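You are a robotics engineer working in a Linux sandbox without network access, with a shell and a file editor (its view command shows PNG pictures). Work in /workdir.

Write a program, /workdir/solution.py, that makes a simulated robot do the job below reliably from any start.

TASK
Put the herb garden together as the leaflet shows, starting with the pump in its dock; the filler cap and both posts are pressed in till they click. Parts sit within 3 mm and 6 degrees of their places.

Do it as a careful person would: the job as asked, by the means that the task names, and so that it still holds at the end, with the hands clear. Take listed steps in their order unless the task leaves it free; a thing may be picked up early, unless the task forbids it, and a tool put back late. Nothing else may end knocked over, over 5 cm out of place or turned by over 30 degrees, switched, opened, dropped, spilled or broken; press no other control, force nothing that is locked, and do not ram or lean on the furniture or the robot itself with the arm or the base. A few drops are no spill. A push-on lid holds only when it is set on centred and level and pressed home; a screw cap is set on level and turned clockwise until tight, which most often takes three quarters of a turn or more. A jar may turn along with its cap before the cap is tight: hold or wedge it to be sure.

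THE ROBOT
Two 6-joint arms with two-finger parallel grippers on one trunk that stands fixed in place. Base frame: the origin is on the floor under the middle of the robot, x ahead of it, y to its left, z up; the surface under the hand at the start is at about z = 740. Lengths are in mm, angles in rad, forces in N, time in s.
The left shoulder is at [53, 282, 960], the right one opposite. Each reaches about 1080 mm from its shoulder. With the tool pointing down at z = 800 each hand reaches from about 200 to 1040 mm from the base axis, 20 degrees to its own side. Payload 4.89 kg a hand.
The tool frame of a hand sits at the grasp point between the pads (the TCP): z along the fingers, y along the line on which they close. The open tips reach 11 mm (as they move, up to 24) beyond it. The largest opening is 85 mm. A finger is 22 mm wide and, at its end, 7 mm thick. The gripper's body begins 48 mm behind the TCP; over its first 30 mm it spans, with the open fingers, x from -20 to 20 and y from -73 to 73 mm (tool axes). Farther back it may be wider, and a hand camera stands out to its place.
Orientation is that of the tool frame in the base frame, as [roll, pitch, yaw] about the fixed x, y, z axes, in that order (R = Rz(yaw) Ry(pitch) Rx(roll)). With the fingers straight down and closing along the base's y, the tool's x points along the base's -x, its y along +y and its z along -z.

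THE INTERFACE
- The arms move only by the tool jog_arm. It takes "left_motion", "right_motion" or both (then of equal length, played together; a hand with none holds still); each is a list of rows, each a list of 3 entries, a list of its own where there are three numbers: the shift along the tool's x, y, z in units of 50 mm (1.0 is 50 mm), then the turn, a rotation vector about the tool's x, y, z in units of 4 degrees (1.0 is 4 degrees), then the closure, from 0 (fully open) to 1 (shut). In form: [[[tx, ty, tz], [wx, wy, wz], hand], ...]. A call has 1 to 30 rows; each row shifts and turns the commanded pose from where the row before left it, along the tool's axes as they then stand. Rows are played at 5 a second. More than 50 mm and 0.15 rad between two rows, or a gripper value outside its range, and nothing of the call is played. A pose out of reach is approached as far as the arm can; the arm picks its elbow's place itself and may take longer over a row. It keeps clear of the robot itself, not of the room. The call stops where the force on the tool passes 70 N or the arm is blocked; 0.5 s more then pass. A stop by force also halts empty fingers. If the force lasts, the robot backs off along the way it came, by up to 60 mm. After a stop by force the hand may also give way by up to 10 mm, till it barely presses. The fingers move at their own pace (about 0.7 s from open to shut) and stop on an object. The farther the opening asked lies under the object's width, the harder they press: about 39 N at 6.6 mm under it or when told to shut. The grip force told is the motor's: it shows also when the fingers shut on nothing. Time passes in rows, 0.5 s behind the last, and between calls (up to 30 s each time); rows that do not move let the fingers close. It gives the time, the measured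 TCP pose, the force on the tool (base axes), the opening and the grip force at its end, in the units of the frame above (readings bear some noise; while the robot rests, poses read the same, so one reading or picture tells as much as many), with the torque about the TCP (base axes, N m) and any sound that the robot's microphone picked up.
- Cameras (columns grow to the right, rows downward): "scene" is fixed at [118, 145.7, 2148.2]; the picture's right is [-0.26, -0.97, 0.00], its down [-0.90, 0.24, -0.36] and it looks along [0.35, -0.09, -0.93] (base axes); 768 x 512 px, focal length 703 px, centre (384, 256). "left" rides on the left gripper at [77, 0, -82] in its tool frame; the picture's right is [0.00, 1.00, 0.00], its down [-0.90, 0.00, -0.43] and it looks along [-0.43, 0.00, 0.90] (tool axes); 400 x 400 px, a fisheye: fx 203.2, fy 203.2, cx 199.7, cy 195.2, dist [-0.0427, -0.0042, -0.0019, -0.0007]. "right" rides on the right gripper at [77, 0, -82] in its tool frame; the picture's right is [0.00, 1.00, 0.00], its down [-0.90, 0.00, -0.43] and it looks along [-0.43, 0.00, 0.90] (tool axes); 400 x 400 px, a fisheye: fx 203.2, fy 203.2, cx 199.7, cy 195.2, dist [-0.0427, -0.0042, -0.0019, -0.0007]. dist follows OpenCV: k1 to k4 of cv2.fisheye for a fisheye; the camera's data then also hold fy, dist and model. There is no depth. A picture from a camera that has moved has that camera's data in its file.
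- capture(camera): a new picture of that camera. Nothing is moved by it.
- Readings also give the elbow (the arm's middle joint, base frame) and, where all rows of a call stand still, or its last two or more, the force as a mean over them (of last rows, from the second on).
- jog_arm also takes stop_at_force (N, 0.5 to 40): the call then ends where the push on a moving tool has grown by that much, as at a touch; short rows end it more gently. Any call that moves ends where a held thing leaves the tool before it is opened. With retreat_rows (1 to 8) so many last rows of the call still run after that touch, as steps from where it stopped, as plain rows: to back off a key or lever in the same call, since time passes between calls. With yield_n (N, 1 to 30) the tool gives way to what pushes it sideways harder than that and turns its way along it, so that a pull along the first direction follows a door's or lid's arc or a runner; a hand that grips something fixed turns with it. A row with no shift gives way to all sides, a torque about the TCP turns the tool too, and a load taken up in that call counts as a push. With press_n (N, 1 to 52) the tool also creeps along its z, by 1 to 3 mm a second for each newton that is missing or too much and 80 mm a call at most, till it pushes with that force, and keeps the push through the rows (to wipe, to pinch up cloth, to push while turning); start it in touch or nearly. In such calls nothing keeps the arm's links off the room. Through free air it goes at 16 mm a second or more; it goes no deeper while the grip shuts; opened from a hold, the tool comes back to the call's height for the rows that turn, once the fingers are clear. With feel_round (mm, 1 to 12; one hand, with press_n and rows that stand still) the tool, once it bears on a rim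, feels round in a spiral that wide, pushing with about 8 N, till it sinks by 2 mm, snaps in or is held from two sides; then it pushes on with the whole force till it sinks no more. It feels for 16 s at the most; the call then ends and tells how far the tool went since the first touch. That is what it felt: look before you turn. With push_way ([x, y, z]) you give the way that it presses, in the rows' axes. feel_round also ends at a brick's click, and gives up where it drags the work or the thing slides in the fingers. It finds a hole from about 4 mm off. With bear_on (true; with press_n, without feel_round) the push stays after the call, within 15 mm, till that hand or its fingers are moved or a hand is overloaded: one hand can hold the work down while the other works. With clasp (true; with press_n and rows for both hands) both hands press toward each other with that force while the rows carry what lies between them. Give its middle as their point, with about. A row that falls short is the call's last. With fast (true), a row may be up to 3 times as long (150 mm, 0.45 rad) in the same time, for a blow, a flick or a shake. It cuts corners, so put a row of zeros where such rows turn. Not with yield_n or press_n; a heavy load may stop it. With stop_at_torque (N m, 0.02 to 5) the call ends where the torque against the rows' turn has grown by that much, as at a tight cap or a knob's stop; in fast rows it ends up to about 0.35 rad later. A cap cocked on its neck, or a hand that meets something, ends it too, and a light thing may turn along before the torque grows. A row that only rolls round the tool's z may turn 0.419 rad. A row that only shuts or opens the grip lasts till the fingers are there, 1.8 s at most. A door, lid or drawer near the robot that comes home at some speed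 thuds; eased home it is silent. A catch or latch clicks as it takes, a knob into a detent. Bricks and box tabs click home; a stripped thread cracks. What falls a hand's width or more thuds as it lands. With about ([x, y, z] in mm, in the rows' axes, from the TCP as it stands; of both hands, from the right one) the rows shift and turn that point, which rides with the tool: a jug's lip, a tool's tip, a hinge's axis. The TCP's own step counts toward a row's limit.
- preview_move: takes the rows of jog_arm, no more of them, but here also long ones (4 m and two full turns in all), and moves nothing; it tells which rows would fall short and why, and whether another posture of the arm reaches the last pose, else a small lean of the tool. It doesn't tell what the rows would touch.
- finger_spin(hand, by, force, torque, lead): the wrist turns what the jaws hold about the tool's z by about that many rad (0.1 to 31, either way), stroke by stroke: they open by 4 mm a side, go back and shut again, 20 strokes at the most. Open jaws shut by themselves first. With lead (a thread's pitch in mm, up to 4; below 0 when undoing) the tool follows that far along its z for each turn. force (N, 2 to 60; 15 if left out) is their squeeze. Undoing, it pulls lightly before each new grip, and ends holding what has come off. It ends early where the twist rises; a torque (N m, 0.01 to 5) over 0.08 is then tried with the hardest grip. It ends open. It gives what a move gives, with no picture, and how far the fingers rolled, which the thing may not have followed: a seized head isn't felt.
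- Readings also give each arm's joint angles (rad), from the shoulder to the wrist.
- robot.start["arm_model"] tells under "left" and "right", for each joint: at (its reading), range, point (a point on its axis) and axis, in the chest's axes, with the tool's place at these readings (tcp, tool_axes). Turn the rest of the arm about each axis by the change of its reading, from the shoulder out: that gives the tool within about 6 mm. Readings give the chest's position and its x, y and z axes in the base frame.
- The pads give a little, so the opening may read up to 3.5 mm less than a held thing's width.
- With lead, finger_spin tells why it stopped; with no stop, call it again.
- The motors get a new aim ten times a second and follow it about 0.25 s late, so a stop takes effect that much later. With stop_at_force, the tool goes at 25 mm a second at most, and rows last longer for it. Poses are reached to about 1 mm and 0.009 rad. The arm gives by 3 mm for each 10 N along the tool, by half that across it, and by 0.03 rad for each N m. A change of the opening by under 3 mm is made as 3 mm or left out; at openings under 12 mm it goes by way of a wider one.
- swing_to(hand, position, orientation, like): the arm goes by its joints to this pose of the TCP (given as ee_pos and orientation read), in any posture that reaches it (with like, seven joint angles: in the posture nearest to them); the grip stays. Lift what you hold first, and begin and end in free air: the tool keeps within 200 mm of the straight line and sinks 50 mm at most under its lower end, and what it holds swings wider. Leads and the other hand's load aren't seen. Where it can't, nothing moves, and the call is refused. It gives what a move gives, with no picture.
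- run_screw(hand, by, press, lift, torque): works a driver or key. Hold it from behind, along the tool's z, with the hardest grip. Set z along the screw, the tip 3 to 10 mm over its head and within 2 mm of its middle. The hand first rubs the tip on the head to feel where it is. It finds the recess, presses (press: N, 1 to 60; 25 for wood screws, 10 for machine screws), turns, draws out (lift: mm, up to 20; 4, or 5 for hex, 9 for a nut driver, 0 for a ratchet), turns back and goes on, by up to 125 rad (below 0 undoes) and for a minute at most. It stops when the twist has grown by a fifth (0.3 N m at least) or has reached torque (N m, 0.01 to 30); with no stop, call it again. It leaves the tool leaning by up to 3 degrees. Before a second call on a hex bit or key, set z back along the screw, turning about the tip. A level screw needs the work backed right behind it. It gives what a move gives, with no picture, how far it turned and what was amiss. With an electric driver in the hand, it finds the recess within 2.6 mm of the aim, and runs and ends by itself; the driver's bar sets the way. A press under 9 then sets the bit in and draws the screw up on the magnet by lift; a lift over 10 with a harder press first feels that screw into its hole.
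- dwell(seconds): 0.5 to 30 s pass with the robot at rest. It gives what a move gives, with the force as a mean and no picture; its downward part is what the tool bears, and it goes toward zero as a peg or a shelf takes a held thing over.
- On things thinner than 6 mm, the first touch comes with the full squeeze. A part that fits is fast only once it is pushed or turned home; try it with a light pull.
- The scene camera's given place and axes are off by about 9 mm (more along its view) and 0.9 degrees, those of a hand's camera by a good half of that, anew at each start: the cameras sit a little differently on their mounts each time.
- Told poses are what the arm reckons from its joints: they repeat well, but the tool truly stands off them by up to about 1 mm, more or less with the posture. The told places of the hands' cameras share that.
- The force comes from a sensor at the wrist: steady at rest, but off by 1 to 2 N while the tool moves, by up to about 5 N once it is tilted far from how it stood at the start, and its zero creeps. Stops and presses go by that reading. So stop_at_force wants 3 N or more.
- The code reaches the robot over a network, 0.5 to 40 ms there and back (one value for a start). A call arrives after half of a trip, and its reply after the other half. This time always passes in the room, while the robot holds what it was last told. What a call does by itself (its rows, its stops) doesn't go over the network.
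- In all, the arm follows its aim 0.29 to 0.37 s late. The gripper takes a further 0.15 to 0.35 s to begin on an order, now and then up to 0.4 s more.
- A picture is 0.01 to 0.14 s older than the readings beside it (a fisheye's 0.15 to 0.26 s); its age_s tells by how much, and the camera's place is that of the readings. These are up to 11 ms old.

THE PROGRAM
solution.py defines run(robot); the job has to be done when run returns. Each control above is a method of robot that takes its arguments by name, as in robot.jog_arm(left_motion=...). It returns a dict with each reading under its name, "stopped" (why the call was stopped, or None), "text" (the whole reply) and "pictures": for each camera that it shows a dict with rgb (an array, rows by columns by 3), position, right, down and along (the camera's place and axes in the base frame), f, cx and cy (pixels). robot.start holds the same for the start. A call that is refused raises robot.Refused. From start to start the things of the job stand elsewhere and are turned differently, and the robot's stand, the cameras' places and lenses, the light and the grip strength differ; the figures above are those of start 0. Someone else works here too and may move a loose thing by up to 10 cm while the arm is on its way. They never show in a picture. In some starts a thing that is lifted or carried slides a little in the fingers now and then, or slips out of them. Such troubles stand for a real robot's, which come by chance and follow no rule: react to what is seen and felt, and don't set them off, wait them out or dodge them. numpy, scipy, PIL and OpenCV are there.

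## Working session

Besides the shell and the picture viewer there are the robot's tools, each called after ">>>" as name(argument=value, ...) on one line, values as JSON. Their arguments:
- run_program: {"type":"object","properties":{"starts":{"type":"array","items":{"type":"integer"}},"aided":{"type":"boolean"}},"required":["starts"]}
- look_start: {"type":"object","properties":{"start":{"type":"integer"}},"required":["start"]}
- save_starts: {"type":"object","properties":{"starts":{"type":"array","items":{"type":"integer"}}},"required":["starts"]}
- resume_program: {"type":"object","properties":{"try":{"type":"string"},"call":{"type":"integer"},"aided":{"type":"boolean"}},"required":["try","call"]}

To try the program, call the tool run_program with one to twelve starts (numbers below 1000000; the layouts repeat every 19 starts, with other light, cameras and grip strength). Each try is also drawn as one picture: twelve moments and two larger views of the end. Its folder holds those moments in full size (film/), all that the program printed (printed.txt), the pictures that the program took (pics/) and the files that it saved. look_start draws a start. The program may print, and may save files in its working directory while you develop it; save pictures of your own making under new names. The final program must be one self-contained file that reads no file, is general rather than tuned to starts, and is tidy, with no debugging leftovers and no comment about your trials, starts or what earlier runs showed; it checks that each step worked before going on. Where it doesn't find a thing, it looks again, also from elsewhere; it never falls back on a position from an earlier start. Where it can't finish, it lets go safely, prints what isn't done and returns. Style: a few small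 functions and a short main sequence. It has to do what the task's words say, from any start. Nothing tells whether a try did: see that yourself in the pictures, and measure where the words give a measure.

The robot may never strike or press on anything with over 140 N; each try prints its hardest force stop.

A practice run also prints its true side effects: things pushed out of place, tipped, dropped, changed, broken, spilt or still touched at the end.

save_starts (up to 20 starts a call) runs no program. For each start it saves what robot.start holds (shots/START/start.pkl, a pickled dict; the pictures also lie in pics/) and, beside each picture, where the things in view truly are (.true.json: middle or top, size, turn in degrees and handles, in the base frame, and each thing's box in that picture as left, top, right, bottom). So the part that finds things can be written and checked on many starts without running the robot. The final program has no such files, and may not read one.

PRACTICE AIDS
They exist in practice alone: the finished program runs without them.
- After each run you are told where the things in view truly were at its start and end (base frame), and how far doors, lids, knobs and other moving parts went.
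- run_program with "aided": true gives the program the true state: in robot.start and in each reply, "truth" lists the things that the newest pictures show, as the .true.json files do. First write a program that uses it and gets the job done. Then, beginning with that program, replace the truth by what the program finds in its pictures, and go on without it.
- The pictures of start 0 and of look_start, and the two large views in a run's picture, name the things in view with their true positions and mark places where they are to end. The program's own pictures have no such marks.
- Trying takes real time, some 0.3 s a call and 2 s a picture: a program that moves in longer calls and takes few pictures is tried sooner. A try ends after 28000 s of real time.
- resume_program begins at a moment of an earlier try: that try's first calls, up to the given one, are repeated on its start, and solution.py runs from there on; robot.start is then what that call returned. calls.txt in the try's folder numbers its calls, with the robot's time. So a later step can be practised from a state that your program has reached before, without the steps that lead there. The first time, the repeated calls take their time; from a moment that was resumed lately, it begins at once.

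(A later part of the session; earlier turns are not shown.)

```bash
cd /workdir && cat src/a_frames* src/b_vision*
```

```text
"""Puts the herb garden together with the two hands and their cameras. Lengths in mm, angles in degrees."""
from collections import Counter
from contextlib import suppress
from dataclasses import dataclass, field, replace

import cv2
import numpy as np
from numpy.linalg import inv, norm
from scipy.ndimage import gaussian_filter1d, map_coordinates
from scipy.optimize import least_squares
from scipy.spatial.transform import Rotation


class Trouble(Exception):
    """A step did not work out."""


# ---------------------------------------------------------------- poses

def frame(x=0, y=0, z=0, yaw=0, pitch=0, roll=0):
    """A 4 x 4 pose, or a stack of them where the arguments are arrays."""
    values = np.stack(np.broadcast_arrays(x, y, z, yaw, pitch, roll), -1).astype(float)
    flat = values.reshape(-1, 6)
    poses = np.tile(np.eye(4), (len(flat), 1, 1))
    poses[:, :3, :3] = Rotation.from_euler('ZYX', flat[:, 3:], degrees=True).as_matrix()
    poses[:, :3, 3] = flat[:, :3]
    return poses.reshape(values.shape[:-1] + (4, 4))


def numbers(pose):
    """The arguments of frame that give this pose."""
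    (xx, _, _), (xy, _, _), (xz, yz, zz) = pose[:3, :3]
    return np.r_[pose[:3, 3], np.degrees([np.arctan2(xy, xx), np.arctan2(-xz, np.hypot(xx, xy)), np.arctan2(yz, zz)])]


def carry(pose, points):
    """Points given in a pose's own frame, in the frame around it."""
    return points @ np.swapaxes(pose[..., :3, :3], -1, -2) + pose[..., None, :3, 3]


def unit(vectors):
    return vectors / (norm(vectors, axis=-1, keepdims=True) + 1e-9)


def gap(a, b):
    return norm(a[:3, 3] - b[:3, 3])


def angle(a, b):
    """The angle between unit vectors."""
    return np.degrees(np.arccos((a * b).sum(-1).clip(-1, 1)))


def raised(poses, by):
    return frame(z=by) @ poses


def combinations(*axes):
    return [axis.ravel() for axis in np.meshgrid(*axes)]


UP = np.array([0., 0., 1.])
DOWN = frame(pitch=180)  # a tool with its fingers straight down and its camera toward the robot

RANDOM = np.random.default_rng(0)
# ---------------------------------------------------------------- seeing

GREEN, WHITE, BLUE, RED, BLACK, WARM, BROWN, PALE = range(8)


def tints(rgb):
    """One map for each colour, bright where the picture has that colour."""
    r, g, b = rgb.astype(float).transpose(2, 0, 1)
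    green = g - (r + b) / 2
    black = -90 * np.log(np.maximum(r, b) + 30)
    warm = 300 * (r - g - 1) / (g + 20)
    pale = 3 * np.minimum.reduce([g - b, g - r + 15, 0.17 * g - green]) + 0.6 * g
    return np.stack([green, np.minimum(r, b), (b - r) / 2, (r - g) / 2, black, warm, np.minimum(warm, 150 - r), pale])


def passes(rgb):
    """One map for each colour, 0 where the picture can't have that colour and else 1."""
    r, g, b = rgb.astype(float).transpose(2, 0, 1)
    maps = np.ones((8, *r.shape))
    maps[BROWN] = (g < 120) & (b > 0.66 * g - 6) & (r > 1.15 * g - 4)
    maps[PALE] = (g < 200) & (r < 1.45 * g + 3) & (r > 0.78 * g - 3)
    return maps


def sample(maps, colours, pixels, order=1):
    return map_coordinates(maps, np.broadcast_arrays(colours, pixels[..., 1], pixels[..., 0]), order=order, cval=np.nan)


def edges(colour, rings, hole, screen=(0, 0)):
    """Points on the edges of a solid (or hole) whose corners lie in these level rings.

    A row holds the point, the normals of the two faces that meet there, the solid's colour,
    and the height and radius of a disc that may screen it from view."""
    around, upward = np.roll(rings, -1, 1) - rings, np.diff(rings, axis=0)
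    walls = unit(np.cross(around[:-1], upward)) * (-1 if hole else 1)
    lid = np.broadcast_to(UP, walls[:1].shape)
    faces = np.concatenate([-lid, walls, lid])
    groups = [(rings, around, faces[:-1], faces[1:]), (rings[:-1], upward, np.roll(walls, 1, 1), walls)]
    rows = []
    for group in groups[:1 if hole else 2]:
        for start, run, a, b in zip(*(part.reshape(-1, 3) for part in group)):
            count = int(norm(run) ** 0.6 / 1.6) + 1
            rows += [np.r_[start + run * (i + 0.5) / count, a, b, colour, screen] for i in range(count)]
    return np.array(rows)


def turned(colour, *profile, at=(0, 0), hole=False, screen=(0, 0)):
    """A round solid from pairs of height and radius."""
    turn = np.radians(np.arange(0, 360, 15))
    rings = [np.c_[at[0] + r * np.cos(turn), at[1] + r * np.sin(turn), 0 * turn + z] for z, r in profile]
    return edges(colour, np.array(rings), hole, screen)


def block(colour, length, width, foot, top, at=(0, 0), hole=False):
    corners = np.array([[1, -1], [1, 1], [-1, 1], [-1, -1]]) * (length / 2, width / 2) + at
    return edges(colour, np.array([np.c_[corners, [z] * 4] for z in (foot, top)]), hole)


class View:
    """A picture of a hand's camera, with the hand itself blanked out."""

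    def __init__(self, hand, picture):
        self.hand, self.pose, self.lens = hand, hand.pose, picture
        blank = np.full(picture['rgb'].shape[:2], 1, np.uint8)
        cv2.circle(blank, (round(picture['cx']), round(picture['cy'])), round(picture['f']), 0, -1)
        for *centre, radius in gripper(hand.width):
            seen = carry(inv(hand.mount), np.array([centre]))
            size = picture['f'] * (radius + 4) / norm(seen)
            cv2.circle(blank, tuple(self.pixels(seen)[0].astype(int).tolist()), int(size), 1, -1)
        self.tints, self.passes = np.where(blank, np.nan, tints(picture['rgb'])), passes(picture['rgb'])

    def camera(self):
        return self.pose @ self.hand.mount

    def pixels(self, points):
        """Where points given in the camera's frame show in the picture."""
        lens, aside = self.lens, norm(points[..., :2], axis=-1, keepdims=True) + 1e-9
        off_axis = np.minimum(np.arctan2(aside, points[..., 2:]), 1.4)
        bent = off_axis * np.polyval([*lens['dist'][::-1], 1], off_axis ** 2)
        return points[..., :2] * bent / aside * (lens['f'], lens['fy']) + (lens['cx'], lens['cy'])

    def outline(self, shape, poses):
        """The shape's outline at each pose: the pose's index, the points, their outward directions and colours."""
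        eyes = (inv(poses) @ self.camera())[:, :3, 3]
        points, a, b = shape[:, :3], shape[:, 3:6], shape[:, 6:9]
        facing_a, facing_b = (eyes @ n.T - (points * n).sum(1) for n in (a, b))
        i, k = np.nonzero(facing_a * facing_b < 0)
        sight = eyes[i] - points[k]
        share = (shape[k, 10] - points[k, 2]) / sight[:, 2]
        shows = (share <= 0) | (norm(points[k, :2] + share[:, None] * sight[:, :2], axis=1) >= shape[k, 11])
        i, k = i[shows], k[shows]
        return i, points[k], unit(a[k] * abs(facing_b[i, k, None]) + b[k] * abs(facing_a[i, k, None])), shape[k, 9]


def match(shape, poses, views, probe=2.5):
    """For each pose, the share of the shape's outline that shows with the right colour inside."""
    hits, seen, whole = np.zeros((3, len(poses)))
    for view in views:
        i, points, outward, colours = view.outline(shape, poses)
        pairs = points[:, None] + outward[:, None] * np.array([[-probe], [probe]])
        pixels = view.pixels(carry((inv(view.camera()) @ poses)[i], pairs))
        inner, outer = sample(view.tints, colours[:, None], pixels).T
        contrast = np.minimum(np.tanh((inner - outer) / 18), sample(view.passes, colours, pixels[:, 0], 0))
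        hits += np.bincount(i, np.nan_to_num(contrast), len(poses))
        seen += np.bincount(i, np.isfinite(contrast), len(poses))
        whole += np.bincount(i, minlength=len(poses))
    return hits / np.maximum(seen, whole * min(0.5, 1.7 / len(views)) + 1)


def trace(shape, pose, view, reach):
    """Outline points of the shape, the edges seen within reach (pixels) of them, and the directions across."""
    _, points, outward, colours = view.outline(shape, pose[None])
    placed = inv(view.camera()) @ pose
    expected = view.pixels(carry(placed, points))
    across = unit(view.pixels(carry(placed, points + outward)) - expected)
    steps = np.arange(-reach - 1.5, reach + 1.6, 0.1)
    profiles = sample(view.tints, colours[:, None], expected[:, None] + across[:, None] * steps[:, None])
    slopes = np.nan_to_num(-10 * gaussian_filter1d(profiles, 7, axis=1, order=1, mode='nearest'))
    offsets = steps[slopes.argmax(1)]
    good = (abs(offsets) < reach) & (slopes.max(1) > 3) & np.isfinite(profiles).all(1)
    return points[good], (expected + across * offsets[:, None])[good], across[good]


def fit(shape, pose, views, spread, mount_spread=(0,) * 6, reaches=(4, 2.5, 1.5, 1.5)):
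    """The pose at which the shape's outline lies on the edges in the views.

    The spreads tell how far the pose and the camera's mount may be off; the mount is corrected too."""
    scale = np.r_[spread, mount_spread, 0.4]
    free, hand = np.nonzero(scale)[0], views[-1].hand
    first, mount, shifts = pose, hand.mount, np.zeros(len(scale))

    def apply(values):
        shifts[free] = values * scale[free]
        hand.mount = mount @ frame(*shifts[6:12])
        return frame(*shifts[:3]) @ first @ frame(0, 0, 0, *shifts[3:6])

    def misfit(values, traces):
        trial = apply(values)
        return np.concatenate([0.3 * values] + [
            ((view.pixels(carry(inv(view.camera()) @ trial, points)) - found) * across).sum(1) + shifts[12]
            for view, (points, found, across) in zip(views, traces)])

    values = np.zeros(len(free))
    for reach in reaches:
        traces = [trace(shape, pose, view, reach) for view in views]
        values = least_squares(misfit, values, args=(traces,), loss='cauchy', f_scale=0.25 * reach, max_nfev=20).x
        pose = apply(values)
    return pose


def thinned(shape, count):
    return shape[RANDOM.permutation(len(shape))[:count]]


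def peaks(shape, poses, views, probe, count, apart):
    """Those of the poses that match best, at some distance from one another."""
    shape, best = thinned(shape, 250), []
    scores = np.concatenate([match(shape, poses[i:i + 3000], views, probe) for i in range(0, len(poses), 3000)])
    while len(best) < count and scores.max() > 0:
        best.append(poses[scores.argmax()])
        scores[norm(poses[:, :3, 3] - best[-1][:3, 3], axis=1) < apart] = 0
    return best


def climb(shape, pose, views, spread):
    """A pose near the given one that matches better, found by ever finer random trials."""
    shape, middle = thinned(shape, 500), shape[:, :3].mean(0)
    for share in np.geomspace(1, 0.2, 8):
        shifts = np.vstack([np.zeros(6), RANDOM.normal(size=(120, 6)) * spread * share]).T
        trials = frame(*shifts[:3]) @ pose @ frame(*middle, *shifts[3:]) @ frame(*-middle)
        pose = trials[match(shape, trials, views, 1.5 + 0.7 * share * spread[0]).argmax()]
    return pose
```

```bash
cd /workdir && cat src/c_hand* src/d_kit*
```

```text
# ---------------------------------------------------------------- the hands

def tip(opening):
    """How far the finger tips reach beyond the TCP."""
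    return np.sqrt(57.15 ** 2 - (opening / 2 - 5.4) ** 2) - 32.85


def gripper(opening):
    """Balls (centre and radius, in the tool's frame) that fill the fingers and the palm."""
    side, end = opening / 2, tip(opening)
    pads = [(x, side + 4, end - back, 4) for x in (-7, 0, 7) for back in (4, 12, 22, 33)]
    links = [(side + 7, end - 14), (side + 12, end - 27), (side + 17, end - 39), (side + 23, end - 51),
             (side + 7, end - 45), (side / 2 + 10, end / 2 - 61), (side / 2 + 40, end - 67)]
    palm = [(x, y, -82, 20) for x in (-19, 19) for y in (8, 26)]
    balls = np.array(pads + [(x, y, z, 8) for x in (-6, 6) for y, z in links] + palm)
    return np.vstack([balls, balls * (1, -1, 1, 1)])


class Hand:
    """One arm with its gripper and camera."""

    def __init__(self, robot, side):
        self.robot, self.side, self.out = robot, side, 1 if side == 'left' else -1
        self.read(robot.start)
        self.aim, self.opening = self.pose, 85
        self.held, self.hold, self.span = None, None, 0  # the thing in the fingers, its pose in the tool's frame, its width
        self.clicked = False
        self.rest = frame(370, 400 * self.out, 1080) @ DOWN
        picture = robot.start['pictures'][side]
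        camera = frame(*picture['position'])
        camera[:3, :3] = Rotation.from_matrix(np.c_[picture['right'], picture['down'], picture['along']]).as_matrix()
        self.mount = inv(self.pose) @ camera

    def read(self, reply):
        roll, pitch, yaw = np.degrees(reply[self.side + '_orientation'])
        self.pose = frame(*reply[self.side + '_ee_pos'], yaw, pitch, roll)
        self.width, self.force = reply[self.side + '_grip_width'], np.array(reply[self.side + '_force'])
        self.reply = reply

    def play(self, poses, **options):
        """Runs through the poses, one a row, and tells whether the call was stopped."""
        rows = []
        for last, pose in zip([self.aim, *poses], poses):
            step = inv(last) @ pose
            turn = Rotation.from_matrix(step[:3, :3]).as_rotvec(degrees=True)
            rows.append([list(step[:3, 3] / 50), list(turn / 4), 1 - self.opening / 85])
        try:
            self.read(self.robot.jog_arm(**{self.side + '_motion': rows}, **options))
        except self.robot.Refused as refusal:
            raise Trouble(f'the {self.side} arm refused to move: {refusal}') from refusal
        stopped, lag = self.reply['stopped'], numbers(inv(poses[-1]) @ self.pose)
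        self.aim = poses[-1] @ frame(*lag * (1 if stopped or norm(lag) > 3 else 0.3))
        self.clicked |= 'snap' in str(self.reply.get('heard'))
        if self.held and ('left the tool' in str(stopped) or self.width < self.span - 7):
            thing, self.held = self.held, None
            thing.lost = self.pose @ self.hold
            raise Trouble(f'the {thing.kind.name} slipped out of the fingers')
        return stopped

    def posture(self, poses):
        """For tool poses: balls that fill the arm, the reach to spare, the arm's bearing and the wrist's twist."""
        shoulder, along = np.array([60, 420 * self.out, 960]), poses[:, :3, 2]
        wrist = poses[:, :3, 3] - 242 * along - shoulder
        bearing = np.arctan2(wrist[:, 1], wrist[:, 0]) + self.out * np.arcsin(134 / norm(wrist[:, :2], axis=1).clip(134))
        across = np.c_[-np.sin(bearing), np.cos(bearing), 0 * bearing]
        link = unit(np.cross(along, across))
        joint = wrist - 100 * link + 134 * self.out * across
        span = norm(joint, axis=1, keepdims=True)
        ahead = (span ** 2 + 425 ** 2 - 392 ** 2) / (2 * span)
        elbow = unit(joint) * ahead + np.cross(unit(joint), across) * np.sqrt((425 ** 2 - ahead ** 2).clip(0))
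        centres = [wrist + 130 * along, wrist + 65 * along, wrist, wrist - 100 * link, *np.linspace(joint, elbow, 6)]
        twist = np.arctan2(-(link * poses[:, :3, 1]).sum(1), -(link * poses[:, :3, 0]).sum(1))
        spare = np.minimum(817 - span[:, 0], norm(wrist[:, :2], axis=1) - 270)
        return np.stack(centres, 1) + shoulder, spare, np.degrees(bearing), np.degrees(twist)

    def angles(self, pose):
        """A tool pose as numbers, with the yaw counted within the wrist's travel."""
        values = numbers(pose @ DOWN)
        _, _, bearing, twist = self.posture(pose[None])
        values[3] += 360 * np.round((bearing[0] + twist[0] - values[3]) / 360)
        return values

    def path(self, stops, step):
        """Poses at even steps from the present aim through the stops."""
        corners, poses = [self.angles(pose) for pose in [self.aim, *stops]], []
        for a, b in zip(corners, corners[1:]):
            count = int(np.ceil(max(norm(b[:3] - a[:3]) / step, abs(b[3:] - a[3:]).sum() / 7.5)))
            poses += list(frame(*np.linspace(a, b, count + 1).T) @ DOWN)[1:]
        return poses or [stops[-1]]

    def move(self, *stops):
        """Goes through the stops and comes to rest at the last."""
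        for way in (stops, stops[-1:], stops[-1:]):
            poses = self.path(way, 25 if self.held else 40) + [stops[-1]] * 2
            for first in range(0, len(poses), 30):
                rows = poses[first:first + 30]
                if self.play(rows) or gap(self.pose, rows[-1]) > 20:
                    raise Trouble(f'the {self.side} arm did not get through: {self.reply["stopped"]}')
            if gap(self.pose, stops[-1]) < 4:
                return
        raise Trouble(f'the {self.side} arm fell short')

    def creep(self, target, step, force):
        """Goes slowly toward the target and tells whether it touched something on the way."""
        poses = self.path([target], max(step, gap(self.aim, target) / 27))
        return bool(self.play(poses + [target] * 2, stop_at_force=force))

    def grip(self, opening):
        self.opening = min(opening, 85)
        self.play([self.aim])

    def look(self):
        return View(self, self.robot.capture(camera=self.side)['pictures'][self.side])

# ---------------------------------------------------------------- the kit

TABLE, TRAY = 740, 744
ANY_TURN, HALF_TURN = np.arange(0, 360, 10), np.array([0, 180])
ANY_WAY = UPRIGHT, LYING, INVERTED = frame(pitch=[0, 90, 180])


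@dataclass(eq=False)
class Grip:
    """Where a part can be held."""
    tips: float                 # the height of the finger tips on it
    width: float                # between the fingers
    yaws: tuple = tuple(ANY_TURN)
    y: float = 0


@dataclass(eq=False)
class Kind:
    """A kind of part, described in a frame at the middle of its foot."""
    name: str
    shape: np.ndarray           # what the cameras look for
    bodies: list                # what the hands keep clear of: x, y, half length, half width, height, corner radius
    grip: Grip = None
    turns: np.ndarray = None    # the turns that leave the part as it was
    entry: float = 0            # how deep it goes into its seat
    play: float = 0             # a touch up to this far above the seat means that it went in
    push: float = 0             # the force, in N, with which it is pushed home
    clicks: bool = False
    righting: list = ()         # other grips, for when it has fallen over
    rests: list = (UPRIGHT,)    # how it can be put down on the table, the best way first
    holders: list = ()          # where parts may stand in it

    @property
    def round(self):
        return self.turns is ANY_TURN

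    @property
    def height(self):
        return max(body[4] for body in self.bodies)

    @property
    def size(self):
        return abs(self.shape[:, :2]).max()


@dataclass(eq=False)
class Step:
    """A step of the leaflet: a part goes into its seat on the base."""
    kind: Kind
    base: Kind
    place: np.ndarray   # of the mate, in the base's frame
    mate: np.ndarray    # the shape that takes the part
    height: float       # of the seated part's foot in the mate's frame
    looks: Kind = None  # the part as it shows in its seat

    def __post_init__(self):
        self.looks = self.looks or self.kind


@dataclass(eq=False)
class Thing:
    kind: Kind
    pose: np.ndarray
    step: Step = None           # the step that it has done
    lost: np.ndarray = None     # while its pose is not known: where to look for it
    examined: bool = False      # whether it has just been seen closely from all sides
    stuck: int = 0              # how often there was no way to take it
    tried: list = field(default_factory=list)  # the tool poses in which it was to be taken

    @property
    def fallen(self):
        return bool(self.pose[2, 2] < 0.7)

    def opening(self, grip=None):
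        """The opening of fingers that are clear of it."""
        return 10 + (2 * self.kind.size if self.fallen and self.kind.round else (grip or self.kind.grip).width)


def round_body(radius, height, x=0, y=0):
    return x, y, radius, radius, height, radius


def walls(length, width, height):
    x, y = length / 2, width / 2
    return [body for side in (-1, 1) for body in ((0, side * (y - 1.5), x, 1.5, height, 0), (side * (x - 1.5), 0, 1.5, y, height, 0))]


def tray(places, radius, height):
    bodies = [(0, 0, 170, 140, 4, 0), *walls(340, 280, 11)] + [round_body(radius, height, *place) for place in places]
    return Kind('tray', block(BLUE, 340, 280, 0, 11), bodies, holders=[frame(*place, TRAY - TABLE) for place in places])


def bore(radius, top):
    return turned(GREEN, (top - 2.5, radius), (top, radius), hole=True)


CELLS = [(x, 22) for x in (-84, -28, 28, 84)]
SOCKETS = [(-134, 22), (134, 22)]
FLOAT_HOLE, FILLER_HOLE, DOCK = (-100, -36), (100, -36), (127, 13)
HOLES = [(cell, 19.3) for cell in CELLS] + [(FLOAT_HOLE, 7.1), (FILLER_HOLE, 12.8)]
PLATE = block(GREEN, 309.6, 132, 9.5, 12)
DOCK_RIM = np.vstack([block(BLUE, 47, 36.3, 7, 16), block(BLUE, 42.5, 32, 7, 16, hole=True)])
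COLLAR = turned(BLACK, (36.5, 22.7), (37.5, 22.7), (45.2, 18.5))
TUBE = turned(PALE, *((z, 8) for z in np.linspace(0, 152, 7)), screen=(162, 5))
PINS = np.vstack([turned(BLACK, (164, 4), (178, 4), at=(x, 0)) for x, _ in SOCKETS])

ROOM = Kind('table, leaflet and freezer', None,
            [(0, 0, 600, 600, TABLE, 0), (0, 260, 215, 100, 1060, 0), (855, 190, 300, 410, 1640, 0)])
PARKED = Kind('resting arm', None, [(0, 0, 110, 110, 450, 110)])
TRAYS = {'left': tray([(x, 107) for x in (10, 75, 135)], 12, 32), 'right': tray([(x, 0) for x in (-120, -40, 40, 120)], 15, 12)}
TANK = Kind('tank', np.vstack([block(WHITE, 310, 131.4, 0, 67), block(BLACK, 36, 47, 7, 16, at=DOCK)]),
            [(0, 0, 155, 66, 7, 0), (*DOCK, 18, 23.5, 16, 0), *walls(310, 132, 67)])
PUMP = Kind('pump', np.vstack([block(BLACK, 40, 30, 0, 38)] + 3 * [turned(BLUE, (38, 5), (50, 5))]),
            [(0, 0, 20, 15, 38, 0), round_body(5, 50)], Grip(26, 40, (90, 270)), HALF_TURN, entry=10, play=5.5,
            righting=[Grip(14, 40, (90, 270)), Grip(14, 30, (0, 180)), Grip(39.2, 10)], rests=[UPRIGHT, LYING, LYING @ frame(yaw=90)])
DECK = Kind('deck', np.vstack([PLATE] + [turned(GREEN, (9.5, r), (12, r), at=at, hole=True) for at, r in HOLES]),
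            [(0, 0, 155, 66, 12, 0), (0, -26, 30, 6, 32, 0)] + [round_body(12.5, 30, *at) for at in SOCKETS],
            Grip(16, 12, (0, 180), y=-26), np.array([0]), entry=9, play=3.5)
BASKET = Kind('basket', np.vstack([COLLAR, turned(BLACK, (47.3, 15.5), (47.4, 15.5), screen=(47.2, 1000)),
                                   turned(BLACK, (0, 13), (33, 17.5), screen=(37, 22.7))]),
              [round_body(21, 37), round_body(19, 47.5)], Grip(39, 38), ANY_TURN, entry=35, play=15, rests=ANY_WAY)
PELLET = Kind('pellet', turned(BROWN, (0, 9.3), (51, 13.8)), [round_body(13.5, 54)],
              Grip(44, 27), ANY_TURN, entry=45, play=20, righting=[Grip(24, 27)], rests=ANY_WAY)
DOME = Kind('dome', turned(PALE, (0, 22.7), (25.6, 22.7), (30.2, 19.3), (35, 9)), [round_body(23, 35)],
            Grip(10, 45), ANY_TURN, entry=20, play=12, push=5, rests=ANY_WAY)
CAP = Kind('filler cap', np.vstack([turned(BLUE, (7, 17), (9.5, 17), screen=(25, 9)), turned(BLUE, (9.5, 9), (25, 9))]),
           [round_body(17, 9.5), round_body(9, 25)], Grip(13, 18), ANY_TURN,
           entry=7, play=5, push=35, clicks=True, righting=[Grip(11, 18)], rests=ANY_WAY)
FLOAT = Kind('float stick', np.vstack([turned(WHITE, (0, 6.5), (44, 6.5), screen=(48, 11.5)),
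                                       turned(WHITE, (46, 11), (50, 11), screen=(75, 8))]
                                      + 3 * [turned(RED, (50, 7), (81, 7), screen=(48, 11))]),
             [round_body(11, 50), round_body(7, 81)], Grip(60, 14), ANY_TURN,
             entry=46, play=20, righting=[Grip(55, 14), Grip(18, 13)], rests=[LYING])
POST = Kind('post', np.vstack([TUBE[TUBE[:, 2] > 0], turned(BLACK, (152, 4.5), (166, 4.5), screen=(150, 8))]),
            [round_body(8, 166)], Grip(125, 16), ANY_TURN,
            entry=18, play=12, push=35, clicks=True, righting=[Grip(tips, 16) for tips in (20, 45, 70, 95, 120)], rests=[LYING])
BAR = Kind('light bar', np.vstack([block(WHITE, 304, 40, 0, 16), block(GREEN, 200, 14, 15.9, 16)]
                                  + [turned(WHITE, (15, 5.4), (16, 5.4), at=(x, 0), hole=True) for x, _ in SOCKETS]),
           [(0, 0, 152, 20, 16, 0)], Grip(4, 40, (0, 180)), HALF_TURN, entry=14, play=4.5)

LOOSE_PARTS = {'left': {PUMP: 1, CAP: 1, FLOAT: 1, POST: 2, BAR: 1}, 'right': {BASKET: 4, PELLET: 4, DOME: 4}}

STEPS = [Step(PUMP, TANK, frame(*DOCK, 0, 90), DOCK_RIM, 7), Step(DECK, TANK, frame(), TANK.shape, 60)]
STEPS += [Step(BASKET, DECK, frame(*cell), bore(19.3, 12), -23) for cell in CELLS]
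STEPS += [Step(PELLET, DECK, frame(*cell, -23), BASKET.shape, 3, replace(PELLET, shape=turned(WARM, (45, 13.3), (51, 13.8))))
          for cell in CELLS]
STEPS += [Step(DOME, DECK, frame(*cell, -23), COLLAR, 38.3) for cell in CELLS]
STEPS += [Step(CAP, DECK, frame(*FILLER_HOLE), bore(12.8, 12), 5), Step(FLOAT, DECK, frame(*FLOAT_HOLE), bore(7.1, 12), -33.5)]
STEPS += [Step(POST, DECK, frame(*socket), bore(8.35, 29.4), 12) for socket in SOCKETS[::-1]]
STEPS += [Step(BAR, DECK, frame(0, 22), PINS, 164)]
```

```bash
cd /workdir && cat src/e_plan* src/e_search*
```

```text
# ---------------------------------------------------------------- planning

BLOCKED = 1000  # the cost from which a pose can't be taken


def outside(a, b):
    """The distance from a corner region, given the distances beyond its two sides; inside it is negative."""
    return np.sqrt(np.maximum(a, 0) ** 2 + np.maximum(b, 0) ** 2) + np.minimum(np.maximum(a, b), 0)


def beside(points, body):
    """How far the points, seen from above, lie outside the body."""
    x, y, length, width, _, corner = body
    return outside(abs(points[..., 0] - x) - (length - corner), abs(points[..., 1] - y) - (width - corner)) - corner


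def clearances(things, centres, radii=0):
    """For each set of balls, the least distance to each of the things."""
    result, flat = [], centres.reshape(-1, 3).T.astype(np.float32)
    for thing in things:
        into = inv(thing.pose).astype(np.float32)
        local = (into[:3, :3] @ flat + into[:3, 3:]).T
        distances = [outside(beside(local, body), abs(local[:, 2] - body[4] / 2) - body[4] / 2) for body in thing.kind.bodies]
        result.append((np.min(distances, 0).reshape(centres.shape[:-1]) - radii).min(-1))
    return np.stack(result, -1)


def risk(hand, poses, opening, things, comfort=4, load=np.zeros((0, 3)), travel=162):
    """How tight these tool poses are, in room, in reach and in the wrist's travel."""
    arm, spare, _, twist = hand.posture(poses)
    balls = np.vstack([gripper(opening), (83, 0, -95, 30), np.c_[load, np.zeros(len(load))]])
    centres = np.concatenate([carry(poses, balls[:, :3]), arm], 1)
    other = Thing(PARKED, frame(*hand.rest[:3, 3] * (1, -1, 1) - 20 * UP))
    room = clearances([*things, other], centres, np.r_[balls[:, 3], 45, 45, [58] * 8])
    cost = 20 * np.exp(-room.clip(0) / comfort).sum(1) + 20 * np.exp(-spare.clip(0) / 20) + (twist / 110) ** 2
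    excess = np.max([1 - room.min(1), 4 - spare, abs(twist) - travel], 0)
    return cost + (excess > 0) * BLOCKED * (1 + excess / 10)


def lean(tools):
    return angle(tools[:, :3, 2], -UP)


def overhead(poses, kind):
    """The poses straight above these from which a hand travels with such a part."""
    return raised(poses, np.maximum(kind.entry + 30, 880 - poses[..., 2, 3]))


def withdrawn(poses, by):
    """The poses that far up along the way that leads out from between the fingers."""
    way = by * unit(UP - poses[..., 2:3, 1] * poses[..., :3, 1])
    return frame(*way.T) @ poses


def work_risk(hand, poses, thing, opening, things):
    """The risk of gripping or releasing the thing at these tool poses and of rising from there."""
    above = risk(hand, overhead(poses, thing.kind), opening, things)
    if thing.fallen:
        above = np.maximum(above, risk(hand, withdrawn(poses, 45), opening, things))
    return risk(hand, poses, opening, things + [thing]) + above + lean(poses) / 5


def grasps(thing, goal):
    """Sets of tool poses, in the thing's frame, that grip it from above both where it is and at the goal.

    Those of a set differ only by a turn about the thing. Each set comes with its grip and the tool's least lean at the goal."""
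    kind = thing.kind
    fallen = thing.fallen or Thing(kind, goal).fallen
    for pitch in sorted(range(-170, 181, 10), key=abs):
        cos, sin = np.cos(np.radians(pitch)), np.sin(np.radians(pitch))
        corner = 11 * (abs(cos) + abs(sin))
        for grip in fallen and kind.righting or [kind.grip]:
            outward = fallen * np.sign(sin.round(2)) * max(corner + 2.5 - min(kind.grip.width, 32) / 2, 0)
            height = grip.tips + corner if cos > -0.1 else 0.68 * kind.height - corner
            options = frame(0, grip.y, height, grip.yaws) @ frame(outward, pitch=pitch) @ DOWN @ frame(z=11 - tip(grip.width))
            least, options = lean(goal @ options).min(), options[lean(thing.pose @ options) < 65]
            if len(options) and least < 72:
                yield options, grip, least


def release(hand, kind, hold, goal, others):
    """The cost and the best tool pose in which a part, held like this, is at the goal."""
    tools, placed = goal @ frame(yaw=kind.turns) @ inv(hold), Thing(kind, goal)
    costs = work_risk(hand, tools, placed, placed.opening(), others)
    return costs.min(), tools[costs.argmin()]


@dataclass
class Way:
    """How a thing is to be taken."""
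    cost: float = BLOCKED
    hand: Hand = None
    grip: Grip = None
    grasp: np.ndarray = None  # the tool's pose in the thing's frame


def plan(hands, thing, goal, others):
    """The best way to bring the thing to the goal; it has no hand where there is none."""
    best = Way()
    for options, grip, least in grasps(thing, goal):
        tools = thing.pose @ options
        repeats = sum(10 * np.exp(-2 * norm(tools[:, :3, :3] - tool[:3, :3], axis=(1, 2))) for tool in thing.tried)
        for hand in hands:
            crossing = 12 * (hand.out * thing.pose[1, 3] < hand.out * goal[1, 3] - 50)
            if crossing + (least + lean(tools).min()) / 5 > best.cost:
                continue
            costs = crossing + repeats + work_risk(hand, tools, thing, thing.opening(grip), others)
            for i in costs.argsort()[:1 if thing.kind.round else 4]:
                if costs[i] < best.cost:
                    cost = costs[i] + release(hand, thing.kind, inv(options[i]), goal, others)[0]
                    best = min(best, Way(cost, hand, grip, options[i]), key=lambda way: way.cost)
    return best


def viewpoint(hand, spot, distance, side, like, things):
    """A tool pose, turned much like the given one, whose camera sees the spot from about that far and from that side."""
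    heading, slant = numbers(like @ DOWN)[3:5]
    yaw, pitch, aside, farther = combinations(range(-180, 180, 30), range(-40, 21, 10), (5, 15, 25, 35), (0, 20, 45, 80, 130))
    poses = frame(yaw=heading + yaw, pitch=pitch) @ DOWN
    cameras = poses @ hand.mount @ frame(roll=aside)
    poses[:, :3, 3] = spot - cameras[:, :3, 2] * (distance + farther[:, None]) - cameras[:, :3, 3]
    costs = 0.5 * angle(cameras[:, :3, 2], -side) + 0.1 * farther + 0.04 * abs(yaw) + 0.1 * abs(pitch - slant)
    for count in (150, len(poses)):
        best = np.argsort(costs)[:count]
        totals = costs[best] + risk(hand, poses[best], 85, things, 10)
        if totals.min() < costs[best].max():
            break
    if totals.min() >= BLOCKED:
        raise Trouble(f'the {hand.side} camera has no free view')
    return poses[best[totals.argmin()]]


def detour(pose, size):
    """A random pose about that much nearer to the robot and, as often as not, upright."""
    x, y, z, yaw, pitch, roll = numbers(pose @ DOWN)
    back, aside, turn = RANDOM.normal(size=3) * size
    tilt = RANDOM.random() < 0.5 or not size
    return frame(x - abs(back), y + 0.7 * aside, z, yaw + turn / 8, pitch * tilt, roll * tilt) @ DOWN


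def route(hand, target, things):
    """Two poses through which the hand and its load get to the target over whatever is in the way."""
    load = np.zeros((0, 3))
    if hand.held:
        points = hand.held.kind.shape[::8, :3]
        load = carry(hand.hold, np.vstack([points, points * (1, 1, 0)]))
    level, least, best = max(hand.aim[2, 3], target[2, 3]), np.inf, None
    trials = [(0, extra) for extra in (0, 25, 50, 75, 110, 150)] + [(size, RANDOM.uniform(0, 180)) for size in range(20, 300)]
    for size, extra in trials:
        if least < max(0.03 * extra, size / 2):
            break
        stops = [raised(detour(end, size), level + extra - end[2, 3]) for end in (hand.aim, target)]
        path = np.array([hand.aim] + hand.path(stops + [target], 15))
        risks = risk(hand, path, max(hand.width, hand.opening), things, 10, load, 178)
        cost = (risks.mean() + risks[3:-3].max(initial=0)) / 2 + 0.03 * (size + extra)
        if cost < least and risks.max() < max(BLOCKED, risks[0] + 50):
            least, best = cost, stops
    if best is None:
        raise Trouble(f'the {hand.side} hand has no free way')
    return best


def touch(hands, points, things):
    """The cost, hand and tool poses with which shut finger tips rest on each of the points in turn."""
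    yaw, pitch = combinations(range(0, 360, 15), range(-60, 61, 15))
    tools = frame(yaw=yaw, pitch=pitch) @ DOWN
    tools = tools @ frame(11 * np.clip(10 * tools[:, 2, 0], -1, 1), 0, -tip(0))
    poses = frame(*np.transpose(points))[:, None] @ tools
    costs = np.array([sum(risk(hand, stop, 0, things) for stop in [*poses, raised(poses[0], 40)]) + lean(tools) / 5 for hand in hands])
    which, best = np.unravel_index(costs.argmin(), costs.shape)
    return costs.min(), hands[which], poses[:, best]
# ---------------------------------------------------------------- searching

SEEN, SURE = 0.42, 0.6  # the matches from which a part counts as seen, and as seen beyond doubt


def slack(kind, shift, height=0, tilt=0):
    """How far each of a pose's numbers may be off for such a part."""
    yaw = 0 if kind.round else max(shift / 2, tilt)
    return np.array([shift, shift, height, yaw, tilt, tilt])


def score(shape, pose, views):
    return match(shape, pose[None], views)[0]


def middle(kind, pose):
    return (pose @ frame(z=kind.height / 2))[:3, 3]


def offset(kind, pose, goal):
    """How far the part is from the goal, at its farthest point."""
    points = kind.shape[:, :3] * ((0, 0, 1) if kind.round else 1)
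    return norm(carry(goal @ frame(yaw=kind.turns), points) - carry(pose, points), axis=-1).max(-1).min()


def apart(kind, pose, things):
    """Whether a part at this pose would stay out of the things."""
    core = carry(pose, np.linspace((0, 0, 0.3 * kind.height), (0, 0, 0.7 * kind.height), 5))
    return not things or clearances(things, core).min() > 0.4 * min(kind.size, kind.height / 2)


def search(kind, views, around, span, count=1, things=(), holders=()):
    """Up to count poses, within the span (x, y) of the given one or in the holders, at which such a part stands level."""
    step = 12 if kind.size > 100 else 5
    turn = np.degrees(step / kind.size)
    turns = [0] if kind.round else np.arange(-(30 // turn), 30 // turn + 1) * turn
    x, y, yaw = combinations(*(np.arange(-half, half + 1, step) for half in span), turns)
    seeds = peaks(kind.shape, frame(x, y) @ around @ frame(yaw=yaw), views, 0.7 * step + 1, 2 * count + 3, kind.size + 10)
    poses = [fit(kind.shape, climb(kind.shape, pose, views, slack(kind, step / 2)), views, slack(kind, 3, 3 * (kind.size < 100)))
             for pose in [*seeds, *holders]]
    found = []
    for pose in sorted(poses, key=lambda pose: -score(kind.shape, pose, views) - 0.15 * any(gap(pose, at) < 6 for at in holders)):
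        if score(kind.shape, pose, views) > SEEN and apart(kind, pose, [*things, *found]):
            found.append(Thing(kind, pose))
    return found[:count]


def resting(kind, poses, things):
    """The poses, raised or lowered till the part just touches what stands under it."""
    points = carry(poses, thinned(kind.shape, 60)[:, :3])
    points = np.concatenate([points, poses[:, None, :3, 3]], 1)
    corner = points.min((0, 1))
    cells = ((points - corner) / 3).round().astype(int)
    grid = corner + 3 * np.stack(np.indices((*cells.max((0, 1))[:2] + 1, 1)), -1)[:, :, 0]
    heights = np.full(grid.shape[:2], float(TABLE))
    for thing in things:
        for body in thing.kind.bodies if thing.pose[2, 2] > 0.98 else []:
            under = beside(carry(inv(thing.pose), grid), body) < 0
            heights[under] = heights[under].clip(thing.pose[2, 3] + body[4])
    return raised(poses, (heights[cells[..., 0], cells[..., 1]] - points[..., 2]).max(1))


def centred(kind, poses):
    """The poses of parts that have their middle at the given ones."""
    return poses @ frame(z=-kind.height / 2)


def scatter(kind, around, span, things, count):
    """Random poses in which a part that fell near the given one may have come to rest: standing, lying or leaning."""
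    x, y, yaw = RANDOM.normal(size=(3, count)) * np.array([[span], [span], [15 if kind.size > 100 else 180]])
    tilt = np.choose(RANDOM.integers(6, size=count), [0, 90, 90, 180, *RANDOM.random((2, count)) * [[90], [180]]])
    toward = RANDOM.choice(kind.turns if kind.round else [0, 90, 180, 270], count)
    poses = frame(*middle(kind, around)) @ frame(x, y, 0, numbers(around)[3] + yaw + toward, tilt) @ frame(yaw=-toward)
    poses = resting(kind, centred(kind, poses), things)
    return poses[poses[:, 2, 3] < TABLE + 250]


def turned_over(kind, pose):
    """Other poses about the same middle, in which the part may look much the same."""
    if not kind.round:
        return pose @ frame(yaw=range(0, 180, 30))
    swung = frame(yaw=range(45, 360, 45)) @ frame(0, 0, 0, *numbers(pose)[3:])
    return centred(kind, frame(*middle(kind, pose)) @ np.vstack([swung, ANY_WAY]))


def likeliest(found):
    return max(found, key=lambda entry: entry[0])


def refine(kind, pose, views):
    """The match and pose of a part that is roughly at the pose and may be tilted; it is taken as level if that fits as well."""
    pose = climb(kind.shape, pose, views, slack(kind, 5, 5, 500 / max(kind.size, kind.height / 2, 40)))
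    pose = fit(kind.shape, pose, views, slack(kind, 3, 3, 4))
    found = [(score(kind.shape, pose, views), pose)]
    if abs(pose[2, 2]) > 0.94:
        level = frame(*middle(kind, pose), numbers(pose)[3], roll=180 * (pose[2, 2] < 0))
        level = fit(kind.shape, centred(kind, level), views, slack(kind, 3, 3))
        found.append((score(kind.shape, level, views) + 0.06, level))
    return likeliest(found)


def hunt(kind, seeds, seats, views, things):
    """The match and pose of the likeliest part, from rough seeds and from seats that it may have fallen into."""
    def rated(poses):
        return [(value - 0.02 * np.clip(gap(pose, resting(kind, pose[None], things)[0]) - 2, 0, 8), pose)
                for value, pose in (refine(kind, pose, views) for pose in poses) if apart(kind, pose, things)]

    found = rated(peaks(kind.shape, seeds, views, 5, 20, 12))
    if found:
        found += rated(turned_over(kind, likeliest(found)[1]))
    found += [entry for looks, seat in seats for entry in [refine(looks, seat, views)] if offset(kind, entry[1], seat) < 16]
    return likeliest([(0, None), *found])
```

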